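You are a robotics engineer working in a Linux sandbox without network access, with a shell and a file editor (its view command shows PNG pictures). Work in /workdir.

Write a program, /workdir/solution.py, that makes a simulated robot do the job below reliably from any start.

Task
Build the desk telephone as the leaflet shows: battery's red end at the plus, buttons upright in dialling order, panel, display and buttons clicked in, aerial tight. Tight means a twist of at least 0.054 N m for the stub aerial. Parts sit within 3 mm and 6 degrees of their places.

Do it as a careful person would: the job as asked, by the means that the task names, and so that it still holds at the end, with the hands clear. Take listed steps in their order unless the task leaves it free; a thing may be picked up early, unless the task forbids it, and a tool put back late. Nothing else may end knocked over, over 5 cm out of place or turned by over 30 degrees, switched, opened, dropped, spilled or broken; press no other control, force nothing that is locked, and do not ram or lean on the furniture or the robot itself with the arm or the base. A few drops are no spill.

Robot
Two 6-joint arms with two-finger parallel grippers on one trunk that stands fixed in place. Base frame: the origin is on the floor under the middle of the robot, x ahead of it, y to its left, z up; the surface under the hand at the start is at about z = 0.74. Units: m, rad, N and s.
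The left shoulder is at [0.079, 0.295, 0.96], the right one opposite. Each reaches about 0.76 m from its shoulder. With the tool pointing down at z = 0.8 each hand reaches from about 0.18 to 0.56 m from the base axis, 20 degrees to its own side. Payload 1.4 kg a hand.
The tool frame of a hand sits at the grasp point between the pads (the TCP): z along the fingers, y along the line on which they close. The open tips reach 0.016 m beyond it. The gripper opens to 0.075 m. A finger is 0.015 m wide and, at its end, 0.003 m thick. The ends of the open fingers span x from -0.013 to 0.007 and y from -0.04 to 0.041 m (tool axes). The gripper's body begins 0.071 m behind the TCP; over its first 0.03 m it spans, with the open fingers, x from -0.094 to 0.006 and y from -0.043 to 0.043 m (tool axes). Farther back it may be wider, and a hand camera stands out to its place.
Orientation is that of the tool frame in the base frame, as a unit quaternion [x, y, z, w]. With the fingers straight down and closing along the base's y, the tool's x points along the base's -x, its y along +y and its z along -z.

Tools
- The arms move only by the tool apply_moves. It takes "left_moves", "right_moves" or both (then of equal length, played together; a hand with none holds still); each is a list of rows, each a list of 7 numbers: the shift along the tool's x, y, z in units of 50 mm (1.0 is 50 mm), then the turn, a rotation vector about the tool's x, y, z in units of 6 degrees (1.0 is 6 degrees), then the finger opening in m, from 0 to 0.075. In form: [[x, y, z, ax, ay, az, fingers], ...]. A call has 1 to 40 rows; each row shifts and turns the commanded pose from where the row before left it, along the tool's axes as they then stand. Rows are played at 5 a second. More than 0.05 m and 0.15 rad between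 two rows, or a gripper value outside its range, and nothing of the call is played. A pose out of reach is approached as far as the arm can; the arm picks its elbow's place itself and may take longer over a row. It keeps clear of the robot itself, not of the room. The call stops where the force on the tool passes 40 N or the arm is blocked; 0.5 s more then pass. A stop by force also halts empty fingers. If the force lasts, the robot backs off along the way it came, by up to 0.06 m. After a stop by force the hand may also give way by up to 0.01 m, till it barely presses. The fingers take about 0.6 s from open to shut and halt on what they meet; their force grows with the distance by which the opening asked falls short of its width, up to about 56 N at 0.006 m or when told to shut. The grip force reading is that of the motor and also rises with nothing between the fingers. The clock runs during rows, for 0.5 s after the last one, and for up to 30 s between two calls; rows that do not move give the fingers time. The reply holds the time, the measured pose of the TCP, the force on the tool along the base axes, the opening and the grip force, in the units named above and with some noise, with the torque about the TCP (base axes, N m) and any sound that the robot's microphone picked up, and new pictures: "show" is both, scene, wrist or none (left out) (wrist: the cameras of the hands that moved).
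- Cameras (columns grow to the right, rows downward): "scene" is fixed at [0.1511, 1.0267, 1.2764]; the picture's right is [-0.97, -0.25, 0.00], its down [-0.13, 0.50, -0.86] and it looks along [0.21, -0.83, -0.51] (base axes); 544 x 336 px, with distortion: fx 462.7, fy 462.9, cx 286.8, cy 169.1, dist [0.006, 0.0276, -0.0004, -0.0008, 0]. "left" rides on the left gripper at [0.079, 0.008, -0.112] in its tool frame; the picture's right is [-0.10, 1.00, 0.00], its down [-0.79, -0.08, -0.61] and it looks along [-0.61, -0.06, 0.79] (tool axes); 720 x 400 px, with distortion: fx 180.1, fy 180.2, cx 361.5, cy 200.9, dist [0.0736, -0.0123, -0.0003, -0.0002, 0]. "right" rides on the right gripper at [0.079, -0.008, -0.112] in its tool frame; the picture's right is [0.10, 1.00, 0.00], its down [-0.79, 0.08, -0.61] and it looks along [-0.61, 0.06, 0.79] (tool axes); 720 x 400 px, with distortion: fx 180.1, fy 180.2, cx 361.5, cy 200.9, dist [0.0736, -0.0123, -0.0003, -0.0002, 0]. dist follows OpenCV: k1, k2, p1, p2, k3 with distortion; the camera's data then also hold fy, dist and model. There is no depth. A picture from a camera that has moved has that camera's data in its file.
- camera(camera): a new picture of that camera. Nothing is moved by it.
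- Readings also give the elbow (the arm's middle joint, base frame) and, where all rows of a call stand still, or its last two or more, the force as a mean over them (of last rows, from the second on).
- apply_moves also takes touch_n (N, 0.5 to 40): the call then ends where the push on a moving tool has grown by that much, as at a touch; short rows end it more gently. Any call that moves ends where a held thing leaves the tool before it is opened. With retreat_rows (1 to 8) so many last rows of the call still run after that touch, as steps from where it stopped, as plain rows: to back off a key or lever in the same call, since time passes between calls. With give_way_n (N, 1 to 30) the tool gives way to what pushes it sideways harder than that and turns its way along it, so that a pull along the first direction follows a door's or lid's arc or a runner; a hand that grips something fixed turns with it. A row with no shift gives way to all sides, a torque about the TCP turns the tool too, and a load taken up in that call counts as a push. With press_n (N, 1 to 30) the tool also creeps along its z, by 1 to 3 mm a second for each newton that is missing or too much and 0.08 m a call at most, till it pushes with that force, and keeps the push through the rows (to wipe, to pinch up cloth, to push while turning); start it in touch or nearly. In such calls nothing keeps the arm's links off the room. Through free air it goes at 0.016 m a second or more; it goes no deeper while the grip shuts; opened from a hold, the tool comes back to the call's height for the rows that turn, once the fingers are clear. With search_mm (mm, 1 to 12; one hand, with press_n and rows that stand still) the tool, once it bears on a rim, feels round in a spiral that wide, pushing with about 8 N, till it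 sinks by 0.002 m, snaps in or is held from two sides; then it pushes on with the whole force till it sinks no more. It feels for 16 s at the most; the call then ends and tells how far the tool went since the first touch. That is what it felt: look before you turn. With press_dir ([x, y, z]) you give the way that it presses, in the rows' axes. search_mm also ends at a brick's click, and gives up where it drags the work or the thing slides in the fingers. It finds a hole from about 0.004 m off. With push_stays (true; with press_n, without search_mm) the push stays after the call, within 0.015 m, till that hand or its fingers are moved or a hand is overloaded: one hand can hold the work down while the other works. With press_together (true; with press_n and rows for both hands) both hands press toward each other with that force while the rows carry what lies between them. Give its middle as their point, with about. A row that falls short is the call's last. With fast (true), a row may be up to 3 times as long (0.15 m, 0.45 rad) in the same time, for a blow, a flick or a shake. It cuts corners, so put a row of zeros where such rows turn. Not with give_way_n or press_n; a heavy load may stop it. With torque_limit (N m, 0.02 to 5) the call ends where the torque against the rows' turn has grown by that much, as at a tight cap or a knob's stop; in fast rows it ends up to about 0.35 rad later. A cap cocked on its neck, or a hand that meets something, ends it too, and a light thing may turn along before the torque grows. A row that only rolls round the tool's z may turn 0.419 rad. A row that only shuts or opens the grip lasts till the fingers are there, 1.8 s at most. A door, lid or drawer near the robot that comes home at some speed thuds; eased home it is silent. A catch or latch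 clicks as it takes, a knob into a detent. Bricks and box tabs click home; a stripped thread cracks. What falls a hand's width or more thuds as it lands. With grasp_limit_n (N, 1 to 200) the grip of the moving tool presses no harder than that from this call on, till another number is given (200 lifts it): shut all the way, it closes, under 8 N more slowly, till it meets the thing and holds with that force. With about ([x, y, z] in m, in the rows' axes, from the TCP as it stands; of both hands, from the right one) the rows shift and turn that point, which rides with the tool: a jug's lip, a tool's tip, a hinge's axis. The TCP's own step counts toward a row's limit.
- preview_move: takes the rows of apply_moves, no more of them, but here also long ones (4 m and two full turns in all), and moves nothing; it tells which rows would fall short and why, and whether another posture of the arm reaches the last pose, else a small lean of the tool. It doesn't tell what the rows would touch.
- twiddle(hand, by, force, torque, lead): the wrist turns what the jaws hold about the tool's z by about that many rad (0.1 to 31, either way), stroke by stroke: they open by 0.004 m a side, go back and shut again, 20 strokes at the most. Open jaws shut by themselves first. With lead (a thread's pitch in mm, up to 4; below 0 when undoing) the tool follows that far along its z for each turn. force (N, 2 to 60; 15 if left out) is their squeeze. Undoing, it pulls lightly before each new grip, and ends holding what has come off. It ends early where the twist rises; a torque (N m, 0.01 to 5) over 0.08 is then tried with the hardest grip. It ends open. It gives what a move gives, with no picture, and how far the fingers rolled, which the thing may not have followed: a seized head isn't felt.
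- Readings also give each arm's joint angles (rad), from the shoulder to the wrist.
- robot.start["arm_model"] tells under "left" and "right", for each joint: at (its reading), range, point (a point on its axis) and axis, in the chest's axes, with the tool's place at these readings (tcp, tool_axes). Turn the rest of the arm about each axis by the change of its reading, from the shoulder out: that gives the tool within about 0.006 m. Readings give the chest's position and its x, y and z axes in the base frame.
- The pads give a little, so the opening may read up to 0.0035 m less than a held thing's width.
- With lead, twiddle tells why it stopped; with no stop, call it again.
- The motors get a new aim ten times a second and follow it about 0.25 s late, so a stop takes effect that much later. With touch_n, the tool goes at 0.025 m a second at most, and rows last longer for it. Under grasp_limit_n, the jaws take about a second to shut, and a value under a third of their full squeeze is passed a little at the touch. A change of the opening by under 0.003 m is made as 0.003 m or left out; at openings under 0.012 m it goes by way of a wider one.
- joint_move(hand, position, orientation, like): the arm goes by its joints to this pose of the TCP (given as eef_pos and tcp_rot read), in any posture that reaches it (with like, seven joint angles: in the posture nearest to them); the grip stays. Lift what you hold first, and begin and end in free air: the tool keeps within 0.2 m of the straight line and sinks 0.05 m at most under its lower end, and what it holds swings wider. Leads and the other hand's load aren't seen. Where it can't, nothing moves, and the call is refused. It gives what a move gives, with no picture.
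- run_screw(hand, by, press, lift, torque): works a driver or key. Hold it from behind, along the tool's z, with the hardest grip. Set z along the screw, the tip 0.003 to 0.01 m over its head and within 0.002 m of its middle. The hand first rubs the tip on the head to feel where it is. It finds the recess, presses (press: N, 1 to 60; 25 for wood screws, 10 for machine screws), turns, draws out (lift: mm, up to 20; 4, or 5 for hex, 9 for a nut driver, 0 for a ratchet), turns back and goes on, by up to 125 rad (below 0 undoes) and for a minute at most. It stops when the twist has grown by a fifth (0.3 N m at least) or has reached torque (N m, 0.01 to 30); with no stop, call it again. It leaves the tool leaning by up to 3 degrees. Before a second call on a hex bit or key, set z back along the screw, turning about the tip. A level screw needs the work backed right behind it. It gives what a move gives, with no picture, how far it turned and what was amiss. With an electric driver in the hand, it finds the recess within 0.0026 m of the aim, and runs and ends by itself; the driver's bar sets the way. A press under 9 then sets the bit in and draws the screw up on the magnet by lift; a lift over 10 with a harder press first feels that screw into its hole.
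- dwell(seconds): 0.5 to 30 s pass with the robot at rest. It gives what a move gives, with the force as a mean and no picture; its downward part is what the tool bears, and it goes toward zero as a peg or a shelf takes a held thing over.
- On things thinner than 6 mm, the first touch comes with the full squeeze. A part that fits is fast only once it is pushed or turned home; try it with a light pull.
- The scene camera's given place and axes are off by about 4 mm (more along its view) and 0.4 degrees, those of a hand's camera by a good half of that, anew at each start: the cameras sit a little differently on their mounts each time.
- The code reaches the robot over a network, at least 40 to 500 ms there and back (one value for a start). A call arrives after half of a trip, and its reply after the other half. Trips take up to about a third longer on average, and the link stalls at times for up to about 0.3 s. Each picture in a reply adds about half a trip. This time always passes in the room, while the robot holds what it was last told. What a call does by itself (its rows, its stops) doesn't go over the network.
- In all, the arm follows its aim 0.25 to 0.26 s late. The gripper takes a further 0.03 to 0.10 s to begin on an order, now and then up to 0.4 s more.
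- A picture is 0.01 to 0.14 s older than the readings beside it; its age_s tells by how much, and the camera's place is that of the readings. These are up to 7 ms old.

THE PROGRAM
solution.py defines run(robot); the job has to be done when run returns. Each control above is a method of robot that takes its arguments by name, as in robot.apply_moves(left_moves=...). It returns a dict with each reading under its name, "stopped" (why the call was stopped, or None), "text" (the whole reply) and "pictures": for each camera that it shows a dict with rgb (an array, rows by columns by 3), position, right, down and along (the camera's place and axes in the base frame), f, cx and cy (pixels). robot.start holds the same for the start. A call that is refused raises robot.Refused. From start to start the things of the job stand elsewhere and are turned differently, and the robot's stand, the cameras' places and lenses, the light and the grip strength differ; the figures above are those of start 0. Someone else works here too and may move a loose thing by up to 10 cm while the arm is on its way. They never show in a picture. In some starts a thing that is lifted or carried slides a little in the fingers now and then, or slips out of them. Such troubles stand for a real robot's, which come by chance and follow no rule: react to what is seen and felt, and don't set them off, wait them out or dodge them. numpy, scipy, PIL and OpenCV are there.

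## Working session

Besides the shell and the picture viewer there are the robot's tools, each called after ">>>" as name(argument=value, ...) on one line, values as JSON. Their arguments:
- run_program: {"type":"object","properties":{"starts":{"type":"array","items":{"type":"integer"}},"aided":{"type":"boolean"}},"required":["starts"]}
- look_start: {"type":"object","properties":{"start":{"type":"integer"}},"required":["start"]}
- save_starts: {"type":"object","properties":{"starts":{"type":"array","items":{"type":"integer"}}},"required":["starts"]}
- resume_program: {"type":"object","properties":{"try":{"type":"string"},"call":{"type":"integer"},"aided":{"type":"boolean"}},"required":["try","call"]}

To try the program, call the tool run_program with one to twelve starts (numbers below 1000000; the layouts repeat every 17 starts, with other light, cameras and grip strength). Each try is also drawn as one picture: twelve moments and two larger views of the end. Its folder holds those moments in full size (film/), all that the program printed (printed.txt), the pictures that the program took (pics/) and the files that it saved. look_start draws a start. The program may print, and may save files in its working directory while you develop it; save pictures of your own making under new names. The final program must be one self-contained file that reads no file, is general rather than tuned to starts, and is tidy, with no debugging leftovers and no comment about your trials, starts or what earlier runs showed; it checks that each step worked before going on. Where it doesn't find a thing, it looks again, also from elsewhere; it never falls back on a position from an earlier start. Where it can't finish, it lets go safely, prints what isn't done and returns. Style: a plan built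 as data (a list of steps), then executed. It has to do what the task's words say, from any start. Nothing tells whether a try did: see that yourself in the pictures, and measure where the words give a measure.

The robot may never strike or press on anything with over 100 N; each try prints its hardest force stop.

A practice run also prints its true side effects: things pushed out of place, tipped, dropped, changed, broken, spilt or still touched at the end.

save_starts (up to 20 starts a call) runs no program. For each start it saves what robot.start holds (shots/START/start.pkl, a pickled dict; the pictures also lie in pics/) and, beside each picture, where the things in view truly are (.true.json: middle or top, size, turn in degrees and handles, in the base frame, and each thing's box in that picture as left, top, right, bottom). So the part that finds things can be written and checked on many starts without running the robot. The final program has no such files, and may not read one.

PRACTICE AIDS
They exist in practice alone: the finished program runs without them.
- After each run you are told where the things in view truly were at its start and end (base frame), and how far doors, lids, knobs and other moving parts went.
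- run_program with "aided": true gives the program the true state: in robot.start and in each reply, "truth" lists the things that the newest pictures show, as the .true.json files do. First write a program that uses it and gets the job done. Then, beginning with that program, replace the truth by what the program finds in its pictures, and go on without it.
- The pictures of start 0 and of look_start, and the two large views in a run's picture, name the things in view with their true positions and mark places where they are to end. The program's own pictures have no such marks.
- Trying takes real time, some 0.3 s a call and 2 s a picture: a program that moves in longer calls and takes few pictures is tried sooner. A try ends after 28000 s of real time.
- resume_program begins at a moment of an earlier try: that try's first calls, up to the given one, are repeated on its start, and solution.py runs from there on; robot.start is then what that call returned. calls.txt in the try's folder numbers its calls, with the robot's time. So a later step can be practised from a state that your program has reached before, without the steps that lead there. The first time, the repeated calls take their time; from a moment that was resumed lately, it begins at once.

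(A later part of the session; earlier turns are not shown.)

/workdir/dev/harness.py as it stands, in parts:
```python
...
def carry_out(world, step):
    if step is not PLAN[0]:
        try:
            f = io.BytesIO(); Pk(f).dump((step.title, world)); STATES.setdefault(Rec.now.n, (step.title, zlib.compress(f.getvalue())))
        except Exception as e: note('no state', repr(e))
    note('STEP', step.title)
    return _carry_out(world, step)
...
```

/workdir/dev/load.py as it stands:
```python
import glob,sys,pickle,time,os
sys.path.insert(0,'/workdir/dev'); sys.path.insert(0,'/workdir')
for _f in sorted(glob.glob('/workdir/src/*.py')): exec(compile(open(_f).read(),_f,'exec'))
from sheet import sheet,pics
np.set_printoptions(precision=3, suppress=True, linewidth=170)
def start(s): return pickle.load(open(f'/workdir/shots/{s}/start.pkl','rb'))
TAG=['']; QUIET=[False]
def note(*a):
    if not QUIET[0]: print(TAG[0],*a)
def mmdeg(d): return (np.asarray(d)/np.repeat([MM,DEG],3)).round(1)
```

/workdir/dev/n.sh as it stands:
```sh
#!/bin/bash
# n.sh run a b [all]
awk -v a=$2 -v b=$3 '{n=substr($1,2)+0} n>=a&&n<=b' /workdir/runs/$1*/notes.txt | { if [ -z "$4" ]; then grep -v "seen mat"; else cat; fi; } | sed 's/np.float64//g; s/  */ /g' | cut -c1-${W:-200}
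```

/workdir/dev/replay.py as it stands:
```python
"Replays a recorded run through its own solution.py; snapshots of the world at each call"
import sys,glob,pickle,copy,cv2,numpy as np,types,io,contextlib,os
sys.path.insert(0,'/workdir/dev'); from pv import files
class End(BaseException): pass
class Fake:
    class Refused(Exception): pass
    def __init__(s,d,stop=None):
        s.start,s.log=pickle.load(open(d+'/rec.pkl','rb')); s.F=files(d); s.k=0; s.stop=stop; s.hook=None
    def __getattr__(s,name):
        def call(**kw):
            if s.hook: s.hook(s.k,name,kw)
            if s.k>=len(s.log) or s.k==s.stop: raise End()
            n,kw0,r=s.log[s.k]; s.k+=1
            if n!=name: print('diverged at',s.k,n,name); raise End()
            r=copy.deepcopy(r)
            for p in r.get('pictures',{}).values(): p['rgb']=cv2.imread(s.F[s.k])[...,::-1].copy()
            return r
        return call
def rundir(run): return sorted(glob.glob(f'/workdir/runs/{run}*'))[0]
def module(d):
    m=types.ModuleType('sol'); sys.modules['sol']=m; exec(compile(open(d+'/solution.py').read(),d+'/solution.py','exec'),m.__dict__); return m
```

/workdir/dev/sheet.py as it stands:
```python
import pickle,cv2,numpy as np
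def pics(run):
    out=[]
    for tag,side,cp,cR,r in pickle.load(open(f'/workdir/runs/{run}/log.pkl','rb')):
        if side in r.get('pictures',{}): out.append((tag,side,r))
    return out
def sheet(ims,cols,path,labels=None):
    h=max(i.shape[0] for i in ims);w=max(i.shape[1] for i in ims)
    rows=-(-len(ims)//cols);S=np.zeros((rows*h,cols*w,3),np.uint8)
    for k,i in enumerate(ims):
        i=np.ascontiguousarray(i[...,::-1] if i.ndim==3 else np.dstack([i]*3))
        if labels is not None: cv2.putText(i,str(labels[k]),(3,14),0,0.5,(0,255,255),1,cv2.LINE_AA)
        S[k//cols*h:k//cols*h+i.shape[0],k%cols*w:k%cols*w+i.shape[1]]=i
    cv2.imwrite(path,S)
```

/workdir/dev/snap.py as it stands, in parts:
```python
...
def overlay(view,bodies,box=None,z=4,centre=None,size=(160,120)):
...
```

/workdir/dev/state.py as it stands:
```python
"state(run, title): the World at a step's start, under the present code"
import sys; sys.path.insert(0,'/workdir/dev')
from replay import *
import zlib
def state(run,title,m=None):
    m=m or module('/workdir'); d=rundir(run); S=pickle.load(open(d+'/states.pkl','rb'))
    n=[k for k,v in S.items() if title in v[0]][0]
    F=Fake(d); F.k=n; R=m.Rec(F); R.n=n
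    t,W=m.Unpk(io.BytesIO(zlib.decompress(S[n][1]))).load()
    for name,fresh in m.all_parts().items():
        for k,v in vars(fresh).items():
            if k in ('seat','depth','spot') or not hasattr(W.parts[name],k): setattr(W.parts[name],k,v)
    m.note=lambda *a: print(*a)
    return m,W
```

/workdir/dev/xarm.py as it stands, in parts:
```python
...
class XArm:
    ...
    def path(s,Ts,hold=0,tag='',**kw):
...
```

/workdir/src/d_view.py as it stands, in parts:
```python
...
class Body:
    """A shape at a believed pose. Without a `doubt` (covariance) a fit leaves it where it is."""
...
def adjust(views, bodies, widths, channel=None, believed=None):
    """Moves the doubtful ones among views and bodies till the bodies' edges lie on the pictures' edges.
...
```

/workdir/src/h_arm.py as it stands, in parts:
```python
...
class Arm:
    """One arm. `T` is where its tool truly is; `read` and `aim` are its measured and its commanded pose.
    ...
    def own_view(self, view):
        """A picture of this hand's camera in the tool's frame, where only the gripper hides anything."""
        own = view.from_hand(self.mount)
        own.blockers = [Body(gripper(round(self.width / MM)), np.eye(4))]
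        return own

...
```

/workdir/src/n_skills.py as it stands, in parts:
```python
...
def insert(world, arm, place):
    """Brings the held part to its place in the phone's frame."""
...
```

```bash
cd /workdir; cat dev/t_drift2.py; cat /tmp/t2.py; cat dev/ins.py; python dev/ins.py 034 | tail -30
```

```text
import sys; sys.path.insert(0,'/workdir/dev')
from load import *
np.set_printoptions(precision=2,suppress=True,linewidth=200)
rd=lambda r,s: pose(r[s+'_eef_pos'],Rotation.from_quat(r[s+'_tcp_rot']).as_matrix())
cam=lambda p: pose(p['position'],np.array([p['right'],p['down'],p['along']]).T)
for run in sys.argv[1:]:
    d=sorted(glob.glob(f'/workdir/runs/{run}*'))[0]; st,log=pickle.load(open(d+'/rec.pkl','rb'))
    M={s:inverse(rd(st,s))@cam(st['pictures'][s]) for s in ('left','right')}
    print(st['pictures']['left']['position'],st['pictures']['left']['right'],st['left_tcp_rot'])
    c=0
    for k,((n0,kw0,r0),(n,kw,r)) in enumerate(zip(log,log[1:]),2):
        if n=='camera' and n0=='apply_moves' and kw['camera']+'_moves' in kw0:
            s=kw['camera']; rows=np.array(kw0[s+'_moves']); rest=0
            while rest<len(rows) and not rows[-1-rest,:6].any(): rest+=1
            if rest<2: continue
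            c+=1
            if c%2: continue
            T=rd(r0,s); E=inverse(T)@cam(r['pictures'][s])@inverse(M[s]); g=gap(cam(r['pictures'][s]),T@M[s])
            print(k,s[0],T[:3,3],'yaw %4.0f'%yaw_of(T),'tool',mmdeg(gap(E,np.eye(4))),'cam world',mmdeg(g))
import sys; sys.path.insert(0,'/workdir/dev')
from replay import *
m=module('/workdir'); globals().update({k:v for k,v in m.__dict__.items() if k[0]!='_' and k not in('run','main')})
d=rundir(sys.argv[1]); st,log=pickle.load(open(d+'/rec.pkl','rb')); a,b=map(int,sys.argv[2:4])
ch={s:Chain(st["arm_model"][s], pose(st["chest position"], np.array(st["chest axes"]).T)) for s in ('left','right')}
A={s:tool_reading(st,s) for s in ch}
np.set_printoptions(precision=2,suppress=True,linewidth=200)
for k,(n,kw,r) in enumerate(log,1):
    s='left' if 'left_moves' in kw else 'right'
    for row in kw.get(s+'_moves',[]):
        row=np.array(row); A[s]=A[s]@pose((row[:3]*.05).round(4),rotation((row[3:6]*6*DEG).round(4)))
    if a<=k<=b:
        qa=ch[s].solve(A[s])[0]; qr=ch[s].solve(tool_reading(r,s))[0]
        print(k,s[0],len(kw[s+'_moves']),'t',r['t'],'aim',qa/DEG,'lag',(qr-qa)/DEG)
    if r['stopped']: A[s]=tool_reading(r,s)
"insertion statistics of runs: ins.py 032"
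import sys,glob,re,numpy as np,collections
rows=collections.defaultdict(list)
for d in sorted(sum((glob.glob(f'/workdir/runs/{p}*') for p in sys.argv[1:]),[])):
    try: L=open(d+'/notes.txt').read().split('\n')
    except: continue
    name=None; kin=None
    for l in L:
        m=re.search(r'hop (\w+)',l)
        if m: name=m.group(1); att=0
        v=lambda: np.array(re.search(r'\[(.*?)\]',l).group(1).split(),float)
        if ' kin ' in l: kin=v(); att+=1
        if 'sight off' in l and kin is not None:
            rows[name].append((d[-3:],l.split()[0],att,kin,v())); kin=None
for n,r in rows.items():
    print(n,len(r),'repeat',sum(x[2]>1 for x in r))
    A=np.array([x[4] for x in r]); print('   mean',A.mean(0).round(1),'sd',A.std(0).round(1))
    for x in r:
        if n!='button' or x[2]>1 or x[4][2]>3.5: print('     ',*x[:3],x[3][:3],x[4])
      117 #219 1 [0.5 0.2 6.8] [-0.1 -0.2  0.7 -0.1 -0.1 -0.2]
      118 #193 1 [-0.6 -1.   6.9] [-0.8  0.   1.5  0.  -1.2 -0.2]
      120 #234 1 [-0.4 -0.4  5.4] [-0.2 -0.3  0.7 -0.3 -0.   0.1]
      121 #170 1 [-0.5 -0.9  4. ] [-0.7 -0.5  0.5 -0.4  0.1 -0.3]
button 82 repeat 4
   mean [ 0.1  0.2  0.3  1.3 -0.1  0. ] sd [0.5 1.2 2.3 6.5 1.6 0.3]
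      117 #347 1 [-0.2 -0.4  2.9] [ 0.   5.5  6.4 -6.3 -0.1  0.5]
      118 #653 1 [ 0.  -0.1  4.2] [ 1.8  7.4 10.2 33.6 -9.2  0.2]
      120 #469 1 [-0.4 -1.2  4.2] [-0.8 -0.8  4.1 -0.1  0.5 -0.4]
      120 #478 2 [-0.4 -1.2  3.8] [-0.4 -0.9  4.3  0.  -0.2  0. ]
      120 #486 3 [-0.8 -1.3  3.6] [-0.6 -0.9  4.2 -0.6 -0.   0.1]
      120 #497 4 [-0.2  0.5  3.3] [ 0.2  0.8  4.9 -0.  -0.4  0.1]
      120 #509 5 [-0.3 -1.6  3. ] [-1.1  0.1  2.7 -0.1  0.2  0.3]
aerial 7 repeat 1
   mean [-0.2 -0.   2.2 -0.1  0.2  0.3] sd [0.4 0.8 1.4 0.5 0.3 0.5]
      115 #905 1 [-1.6  0.7  4. ] [-0.5 -0.5  1.  -0.3  0.3  0.5]
      116 #662 1 [-0.2 -0.8  1.6] [ 0.2 -0.8  2.2 -0.5  0.2  0.2]
      117 #806 1 [0.5 0.  1.7] [ 0.  -0.4  1.3 -0.6 -0.2  0.4]
      118 #782 1 [-0.7  0.1  1.5] [-0.4  0.   2.2 -0.1  0.2 -0.4]
      120 #875 1 [-0.3 -1.1  4.1] [ 0.2 -0.2  1.6  0.1  0.1  1.2]
      121 #749 1 [-1.7  0.4  4.3] [-0.8  1.8  5.6  0.9  0.7 -0.3]
      121 #756 2 [-0.2 -0.3  1.2] [ 0.1  0.1  1.6 -0.3  0.   0.4]
handset 6 repeat 0
   mean [ 0.5  0.   0.6  0.  -0.   0.1] sd [0.3 0.5 0.6 0.2 0.2 0.3]
      115 #1052 1 [0.4 0.  3.7] [ 0.1  0.6  0.2 -0.2  0.2  0.2]
      116 #768 1 [-0.3 -0.4  2.2] [ 0.3  0.2  0.8  0.2 -0.3 -0.4]
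      117 #913 1 [-0.1 -0.5  2.9] [ 0.7 -0.8  0.6 -0.2  0.2  0.2]
      118 #909 1 [0.3 0.1 3.9] [ 0.2  0.3 -0.1  0.2  0.1  0.4]
      120 #983 1 [0.8 0.2 3.5] [ 0.9  0.3  1.7 -0.1 -0.1 -0. ]
      121 #869 1 [ 0.5 -0.2  4.5] [ 0.6 -0.4  0.7  0.1 -0.4  0.2]
```

```bash
cd /workdir; export OMP_NUM_THREADS=1 OPENBLAS_NUM_THREADS=1; python /tmp/t2.py 034_start115 116 124; python /tmp/t2.py 034_start115 230 238; W=150 dev/n.sh 034_start120 455 515 | grep -v sway
```

```text
116 l 1 t 294.0 aim [ 45.8   34.1   98.57  50.67  92.11 -42.27] lag [-0.05  0.6  -0.12  0.24 -0.42  0.59]
117 l 3 t 295.8 aim [ 45.65  34.36  99.85  48.14  92.34 -43.08] lag [ 0.09  0.3  -0.14  0.53 -0.6   0.81]
118 l 1 t 296.9 aim [ 45.65  34.36  99.85  48.14  92.34 -43.08] lag [ 0.04  0.31 -0.13  0.5  -0.71  0.76]
119 l 8 t 299.7 aim [ 45.33  34.68 100.26  47.41  92.34 -43.4 ] lag [ 0.03 -0.08  0.01  0.39 -0.68  0.59]
120 l 8 t 302.2 aim [ 45.35  34.7  100.54  47.11  92.34 -43.38] lag [-0.03  0.11 -0.36  0.69 -0.67  0.36]
121 l 8 t 304.9 aim [ 45.41  34.63 100.81  46.91  92.34 -43.32] lag [-0.07 -0.09 -0.16  0.56 -0.67  0.32]
122 l 3 t 306.4 aim [ 45.42  35.75 101.46  45.15  92.33 -43.31] lag [-0.04 -0.29 -0.35  1.31 -0.1   0.3 ]
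123 l 4 t 308.1 aim [ 45.42  35.93 101.55  44.87  92.33 -43.31] lag [ 0.05 -0.25 -0.51  1.54 -0.11  0.23]
124 l 4 t 309.8 aim [ 45.42  36.11 101.64  44.6   92.33 -43.3 ] lag [ 0.14 -0.35 -0.53  1.68  0.12  0.32]
230 l 1 t 487.4 aim [ 45.55  34.06  98.58  50.85  91.73 -42.79] lag [ 0.11  0.64 -0.25  0.4  -0.13  0.21]
231 l 3 t 489.2 aim [ 45.52  34.69  99.74  47.99  92.07 -42.76] lag [ 0.09  0.13 -0.28  0.75 -0.43  0.2 ]
232 l 1 t 490.3 aim [ 45.52  34.69  99.74  47.99  92.07 -42.76] lag [ 0.09  0.11 -0.16  0.66 -0.43  0.2 ]
233 l 8 t 493.2 aim [ 45.54  35.44  99.85  47.12  92.06 -42.74] lag [ 0.01 -0.02 -0.06  0.33 -0.41  0.28]
234 l 8 t 495.7 aim [ 45.91  35.95  99.23  47.83  92.64 -42.47] lag [-0.09 -0.07 -0.    0.31 -0.9  -0.02]
235 l 8 t 498.2 aim [ 45.77  35.84  99.37  47.8   92.64 -42.62] lag [-0.02 -0.15 -0.11  0.51 -0.9   0.12]
236 l 3 t 499.6 aim [ 45.77  36.92  99.97  46.12  92.62 -42.62] lag [-0.04 -0.39 -0.03  0.9  -0.42  0.04]
237 l 4 t 501.3 aim [ 45.77  37.1  100.07  45.84  92.62 -42.62] lag [ 0.1  -0.54  0.04  0.99 -0.09  0.12]
238 l 1 t 502.4 aim [ 45.77  37.1  100.07  45.84  92.62 -42.62] lag [ 0.09 -0.51  0.02  0.98 -0.09  0.1 ]
#455 settled in 3 [-0.1 0.1 0.2 -0.4 0.3 -0.4]
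#456 kin [-0.4 -1.2 4.2 -0.8 0.2 -0.4] 
#457 press 1.5 [0.68, 3.57, 8.08] [447.6 130.3 798.6] 
#460 press 1.5 [-5.71, -2.92, 6.05] [448.5 129.6 798. ] 
#463 press 1.5 [-5.51, -5.99, 6.93] [447.3 131.2 797.6] 
#467 press 1.5 [-6.97, -3.62, 7.89] [448.5 129.4 797.4] 
#469 held 0.44 -> 0.54 [-0.8 0.1 -1.1 -0. -0.6 0. ] 0.16
#469 sight off [-0.8 -0.8 4.1 -0.1 0.5 -0.4] push 7.83
#472 held 0.41 -> 0.55 [-0.2 0.1 -0.8 -0. 0.6 0. ] 0.12
#472 sight off [-3.8 -5. 10.7 -1.1 0.9 0. ] push -0.51
#474 settled in 2 [ 0.2 -0.2 0.1 0.3 -0. 0.1]
#475 kin [-0.4 -1.2 3.8 0. 0. 0. ] 
#476 press 1.6 [1.69, 4.02, 5.38] [447.7 130.2 798.1] 
#477 press 3.1 [1.64, 3.89, 7.37] [447.8 130.1 797.5] 
#478 held 0.54 -> 0.57 [ 0.5 0. 0. -0. 1.6 0. ] 0.01
#478 sight off [-0.4 -0.9 4.3 0. -0.2 0. ] push 6.54
#481 held 0.40 -> 0.49 [ 0.8 0.1 0.9 -0. 0.5 0. ] 0.12
#481 sight off [-1.2 -2.1 18.5 -0.4 0.2 0.1] push 0.73
#482 settled in 1 [-0.4 -0.4 -0.4 -0.5 0.2 0.1]
#483 kin [-0.8 -1.3 3.6 -0.7 0.2 0.2] 
#484 press 1.5 [-1.61, -0.09, 6.35] [447.6 130.5 798. ] 
#485 press 3.0 [-1.36, -0.22, 7.38] [447.5 130.6 797.3] 
#486 held 0.43 -> 0.50 [-0.5 0.1 -0.9 -0. 0.1 0. ] 0.08
#486 sight off [-0.6 -0.9 4.2 -0.6 -0. 0.1] push 7.54
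#489 held 0.44 -> 0.52 [-0.2 0.1 -0.6 -0. 0.3 0. ] 0.06
#489 sight off [-4.9 -6.2 11.5 -1.1 0.4 0.2] push 0.12
#494 settled in 5 [-0.1 0.3 0. 0.1 -0. 0.2]
#495 kin [-0.2 0.5 3.3 -0. -0. 0.1] 
#496 press 1.5 [-0.12, 1.28, 7.23] [448.6 131.9 797.4] 
#497 held 0.53 -> 0.55 [ 0. 0. -0.2 -0. 0.4 0. ] 0.00
#497 sight off [ 0.2 0.8 4.9 -0. -0.4 0.1] push 6.5
#500 held 0.54 -> 0.61 [-0.4 0.1 0.3 0. -2.3 0. ] 0.03
#500 sight off [-2.8 -2.8 15. -0.7 -0. 0.1] push 0.51
#504 settled in 4 [ 0.2 -0.6 -0.9 -0.2 0.2 0. ]
#505 kin [-0.3 -1.6 3. -0.3 0.3 -0. ] 
#506 press 2.3 [-4.78, -6.15, 0.37] [448.2 131.7 797.3] 
#507 press 4.8 [-0.58, 0.46, 3.17] [448.2 131.4 796.8] 
#508 press 6.4 [-0.19, 2.06, 7.51] [448.1 131.5 796.1] 
#509 held 0.44 -> 0.54 [ 0.9 0. 1. -0. 0.8 -0. ] 0.15
#509 sight off [-1.1 0.1 2.7 -0.1 0.2 0.3] push 7.97
#510 press 4.0 [0.03, 2.07, 11.73] [447.9 131.5 795.2] 
#511 press 8.0 [-1.73, 1.26, 15.08] [448.2 130.8 794.2] 
#512 press 11.0 [-2.43, 0.72, 17.51] [447.9 131.2 793.5] 
#513 press 13.1 [-3.21, -0.14, 18.68] [447.9 131.2 793.2] 
#514 press 14.9 [-3.93, -0.53, 20.64] [447.9 130.9 792.6] 
#515 press 16.4 [-8.38, -6.34, 19.84] [448. 130.9 792.4] 
```

```bash
cd /workdir; cat dev/replay.py; cat dev/snap.py; W=150 dev/n.sh 034_start118 625 670 | grep -v sway;
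```

```text
"Replays a recorded run through its own solution.py; snapshots of the world at each call"
import sys,glob,pickle,copy,cv2,numpy as np,types,io,contextlib,os
sys.path.insert(0,'/workdir/dev'); from pv import files
class End(BaseException): pass
class Fake:
    class Refused(Exception): pass
    def __init__(s,d,stop=None):
        s.start,s.log=pickle.load(open(d+'/rec.pkl','rb')); s.F=files(d); s.k=0; s.stop=stop; s.hook=None
    def __getattr__(s,name):
        def call(**kw):
            if s.hook: s.hook(s.k,name,kw)
            if s.k>=len(s.log) or s.k==s.stop: raise End()
            n,kw0,r=s.log[s.k]; s.k+=1
            if n!=name: print('diverged at',s.k,n,name); raise End()
            r=copy.deepcopy(r)
            for p in r.get('pictures',{}).values(): p['rgb']=cv2.imread(s.F[s.k])[...,::-1].copy()
            return r
        return call
def rundir(run): return sorted(glob.glob(f'/workdir/runs/{run}*'))[0]
def module(d):
    m=types.ModuleType('sol'); sys.modules['sol']=m; exec(compile(open(d+'/solution.py').read(),d+'/solution.py','exec'),m.__dict__); return m
"snap(run): replays a run; returns {call: (view, world copy, side)} for every located picture. overlay() draws edges."
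import sys; sys.path.insert(0,'/workdir/dev')
from replay import *
from sheet import sheet
def snap(run,stop=None,entry='main'):
    d=rundir(run); m=module(d); F=Fake(d,stop); out={}; last=[]
    ol=m.World.locate
    def locate(self,arm,picture,*a,**k):
        v=ol(self,arm,picture,*a,**k); last[:]=[F.k,v,self,arm]; return v
    m.World.locate=locate
    def hook(k,name,kw):
        if last:
            n,v,W,arm=last; last.clear()
            out[n]=types.SimpleNamespace(view=v,side=arm.side,T={k:(None if p.T is None else p.T.copy()) for k,p in W.parts.items()},shape={k:p.shape for k,p in W.parts.items()},
                 held=arm.held and arm.held.name,hold=arm.hold,mount=arm.mount,width=arm.width,tool=v.T@m.inverse(arm.mount),mat=W.mat,W=W)
    F.hook=hook
    cwd=os.getcwd(); os.chdir('/tmp')
    with contextlib.redirect_stdout(io.StringIO()):
        try: getattr(m,entry)(m.Rec(F))
        except BaseException as e: hook(0,0,0)
    os.chdir(cwd)
    return m,out
def overlay(view,bodies,box=None,z=4,centre=None,size=(160,120)):
    im=cv2.resize((255*(view.rgb/255.)**.75).astype(np.uint8),None,fx=z,fy=z,interpolation=cv2.INTER_CUBIC)
    for b,c in zip(bodies,[(255,0,0),(255,255,0),(0,255,255),(255,0,255),(0,255,0)]*9):
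        i=view.seen(b)
        for p in view.project(b.shape.points[i]@b.T[:3,:3].T+b.T[:3,3]): cv2.circle(im,tuple(np.round(((p+.5)*z-.5)*8).astype(int)),8,c,-1,cv2.LINE_AA,3)
    if centre is not None:
        u,v=view.project(np.asarray(centre)); im=cv2.getRectSubPix(im,(int(size[0]*z),int(size[1]*z)),(float(u*z),float(v*z)))
    return im[::-1,::-1].copy()
#626 held 0.65 -> 0.70 [-0.2 -0. 0.8 0. 0.4 -0. ] 0.01
#628 put z -0.9 2.24 tilt 10
#631 lies 0.91 [-0.9 0.1 -0. -0.3 -2. 0.8]
#631 hop button * 0.13 None [18. 18.]
#634 take button * left lean 2 sup 0.85 [-0.4 0.7 0. -0.4 -0.2 -0. ]
#638 grip [-0.5 0. -0.8 0.1 -0.3 0.2] w 19.0 sup 0.60 [ 0.2 0.1 -0. -0. -0.2 0.1] sz 0.32
#641 held 0.59 -> 0.68 [-0.6 0.1 0.6 -0. -2.3 0. ] 0.03
#641 sight off [ 1.1 3.2 24.8 0.4 0.1 -0.1] push 1.08
#643 held 0.46 -> 0.90 [ 1.2 0.1 -2.7 -0.1 4.7 0.1] 0.65
#643 sight off [-1. -1.3 12.5 -4.2 1.3 -0.2] push -0.04
#649 settled in 6 [-1.2 0.4 -1.4 -0.6 0.3 0.1]
#650 kin [ 0. -0.1 4.2 -0.7 0. 0. ] 
#651 press 2.2 [-3.27, 1.32, 2.27] [511.3 59.5 796.6] 
#652 press 4.1 [4.57, -1.59, 6.71] [511. 59.1 795.4] heard: snap
#653 held 0.34 -> 0.87 [ -9.3 0. -7.3 0. -36.1 -0. ] 5.44
#653 sight off [ 1.8 7.4 10.2 33.6 -9.2 0.2] push 6.29
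#657 done button * 0.88 [-0.4 0.3 0.5 3.1 0.6 0.8] ['snap']
#657 STEP fit button 0
#657 hop button 0 2.95 58 [72. 36.]
#660 MEND [-11.2 -4.7 7.3 -1.3 3.1 0.3]
#660 take button 0 right lean 27 sup 0.96 [-0.4 0.1 0.1 0.1 0.1 -0.6]
#664 grip [ 0.1 -0.4 2.2 -0.1 0. 0.2] w 18.7 sup 0.85 [ 0.7 -0. 0.5 0. 0. -0. ] sz 0.34
#666 TROUBLE fit button 0 the right arm was held up: out of reach
#667 MEND [ 2.6 0.9 16.6 -0. -0. -0.2]
#669 MEND [ 18.8 7.4 -14.8 1.4 -4.6 -0.9]
#669 held 0.78 -> 0.79 [-0.6 -0. 1. 0. 0.1 -0. ] 0.00
```

```bash
cd /workdir; export OMP_NUM_THREADS=1 OPENBLAS_NUM_THREADS=1; cat > dev/t_false.py <<'E'
"t_false.py RUN 'step' calls...: the held part's fits at those calls"
import sys; sys.path.insert(0,'/workdir/dev')
from state import *
from snap import overlay
run,title=sys.argv[1:3]; calls=list(map(int,sys.argv[3:]))
m,W=state(run,title,module(rundir(run))); m.note=lambda *a:None
ims=[]; ow=m.Arm.watch_held
def wh(self,view):
    h0=self.hold; r=ow(self,view)
    if W.robot.n in calls:
        own=self.own_view(view); B=[m.Body(self.held.shape,h) for h in (h0,self.hold)]
        print(W.robot.n,[round(m.adjust([own],[b],(1,))[1][0],1) for b in B],[round(m.adjust([own],[b],(1,))[0][0],2) for b in B])
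        ims.append(np.vstack([overlay(own,b,z=7,centre=h0[:3,3],size=(80,70)) for b in ([],B)]))
    if W.robot.n>=max(calls): raise End()
    return r
m.Arm.watch_held=wh
try: m.carry_out(W,[s for s in m.PLAN if title in s.title][0])
except End: pass
cv2.imwrite('/tmp/a.png',np.hstack(ims)[...,::-1])
E
python dev/t_false.py 034_start118 'button *' 641 643 653
```

```text
641 [np.float64(38.1), np.float64(38.1)] [np.float64(0.59), np.float64(0.59)]
643 [np.float64(38.1), np.float64(40.1)] [np.float64(0.46), np.float64(0.9)]
653 [np.float64(40.1), np.float64(21.1)] [np.float64(0.34), np.float64(0.87)]
```

View /tmp/a.png

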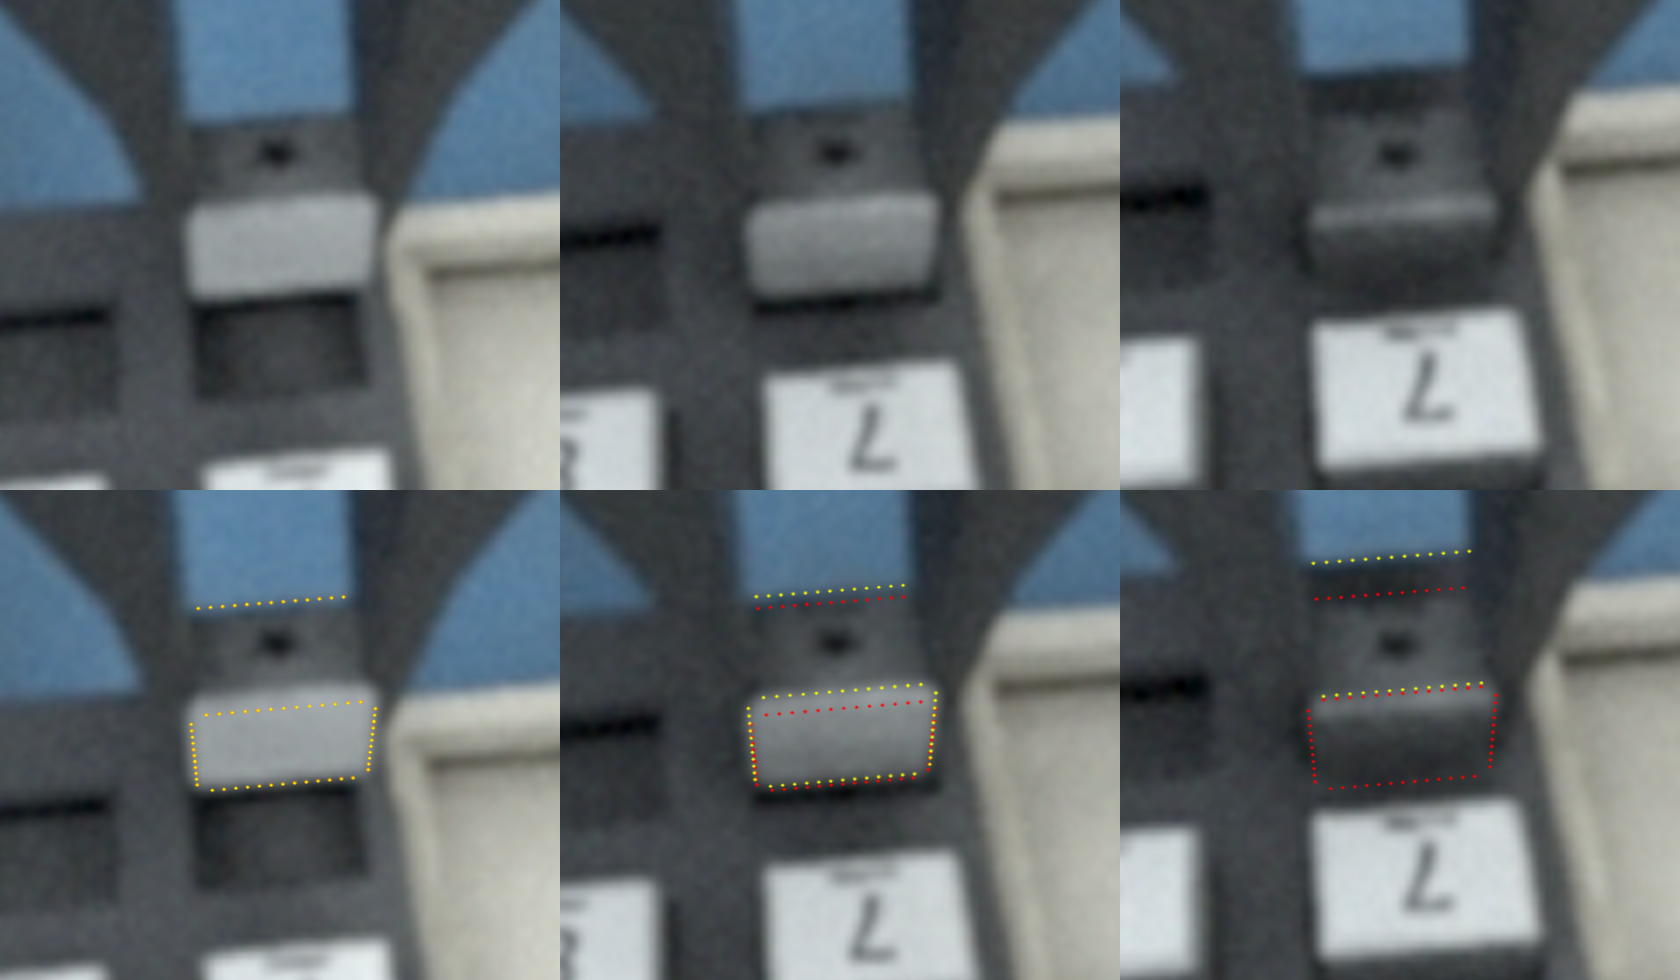

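```bash
cd /workdir; for f in runs/0{26,27,28,29,30,31,32,33,34}*/notes.txt; do grep -H TROUBLE $f | sed 's/runs\///; s/\/notes.txt//; s/TROUBLE//' | cut -c1-130; done | awk '{k=$1; sub(/:.*/,"",k); c[k]++; if (c[k]<=5) print}' | tail -90
```

```text
032_start102:#53  fit the speaker the left hand came down on something
032_start102:#400  fit button 3 the button 3 is not where it was
032_start103:#771  screw the aerial tight the right arm can't reach there
032_start103:#773  screw the aerial tight the right arm can't reach there
032_start103:#775  screw the aerial tight the right arm can't reach there
032_start103:#777  screw the aerial tight the right arm can't reach there
032_start103:#779  screw the aerial tight the right arm can't reach there
032_start104:#39  set the base in place the left arm was held up: stopped in row 1 (left hand): the held thing left the tool; the 
032_start104:#42  set the base in place the base is no longer seen in the fingers
032_start104:#45  set the base in place the base is no longer seen in the fingers
032_start104:#48  set the base in place the base is no longer seen in the fingers
032_start104:#51  set the base in place the base is no longer seen in the fingers
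032_start105:#33  set the base in place the base is not where it was
032_start105:#37  set the base in place the base is not where it was
032_start105:#41  set the base in place the base is not where it was
032_start105:#45  set the base in place the base is not where it was
032_start105:#49  set the base in place the base is not where it was
032_start106:#229  fit the display the display does not click in
032_start106:#263  fit the display the display has not stayed in its seat
032_start106:#692  fit button # the button # does not go in
032_start107:#261  fit button 2 the right arm was held up: stopped in row 5 (right hand): the held thing left the tool; the comman
032_start107:#913  lay the handset in its cradle the fingers missed the handset
032_start107:#974  lay the handset in its cradle can't find the handset
032_start107:#988  lay the handset in its cradle the left arm was held up: out of reach
032_start107:#1046  lay the handset in its cradle can't find the handset
033_start109:#941  lay the handset in its cradle the handset does not come to lie as it is needed
033_start109:#1079  lay the handset in its cradle the handset does not come to lie as it is needed
033_start110:#32  set the base in place the base is not where it was
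033_start110:#834  screw the aerial tight no hand can turn the aerial
033_start110:#834  screw the aerial tight no hand can turn the aerial
033_start110:#834  screw the aerial tight no hand can turn the aerial
033_start110:#834  screw the aerial tight no hand can turn the aerial
033_start111:#153  fit the display the right arm can't reach there
033_start111:#202  fit the display the display has not stayed in its seat
033_start112:#325  fit button 2 the fingers missed the button 2
033_start112:#460  fit button 3 the button 3 does not click in
033_start112:#464  fit button 3 the button 3 is not where it was
033_start112:#470  fit button 3 the button 3 is not where it was
033_start112:#476  fit button 3 the button 3 is not where it was
033_start113:#460  fit button 7 the right arm was held up: out of reach
033_start113:#866  lay the handset in its cradle the handset does not go in
033_start114:#140  fit the board can't find the board
033_start114:#176  fit the board can't find the board
033_start114:#212  fit the board can't find the board
033_start114:#248  fit the board can't find the board
033_start114:#284  fit the board can't find the board
034_start115:#136  fit the panel the panel has not stayed in its seat
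034_start115:#190  fit the panel the panel does not click in
034_start115:#218  fit the panel the panel has not stayed in its seat
034_start118:#666  fit button 0 the right arm was held up: out of reach
034_start120:#39  set the base in place the left arm was held up: stopped in row 1 (left hand): the held thing left the tool; the 
034_start121:#642  fit button # the right arm was held up: out of reach
034_start121:#698  stand the aerial on its stud the right arm was held up: out of reachgrep: runs/026*/notes.txt: No such file or directory
grep: runs/027*/notes.txt: No such file or directory
grep: runs/028*/notes.txt: No such file or directory
grep: runs/029*/notes.txt: No such file or directory
grep: runs/030*/notes.txt: No such file or directory
grep: runs/031*/notes.txt: No such file or directory
```

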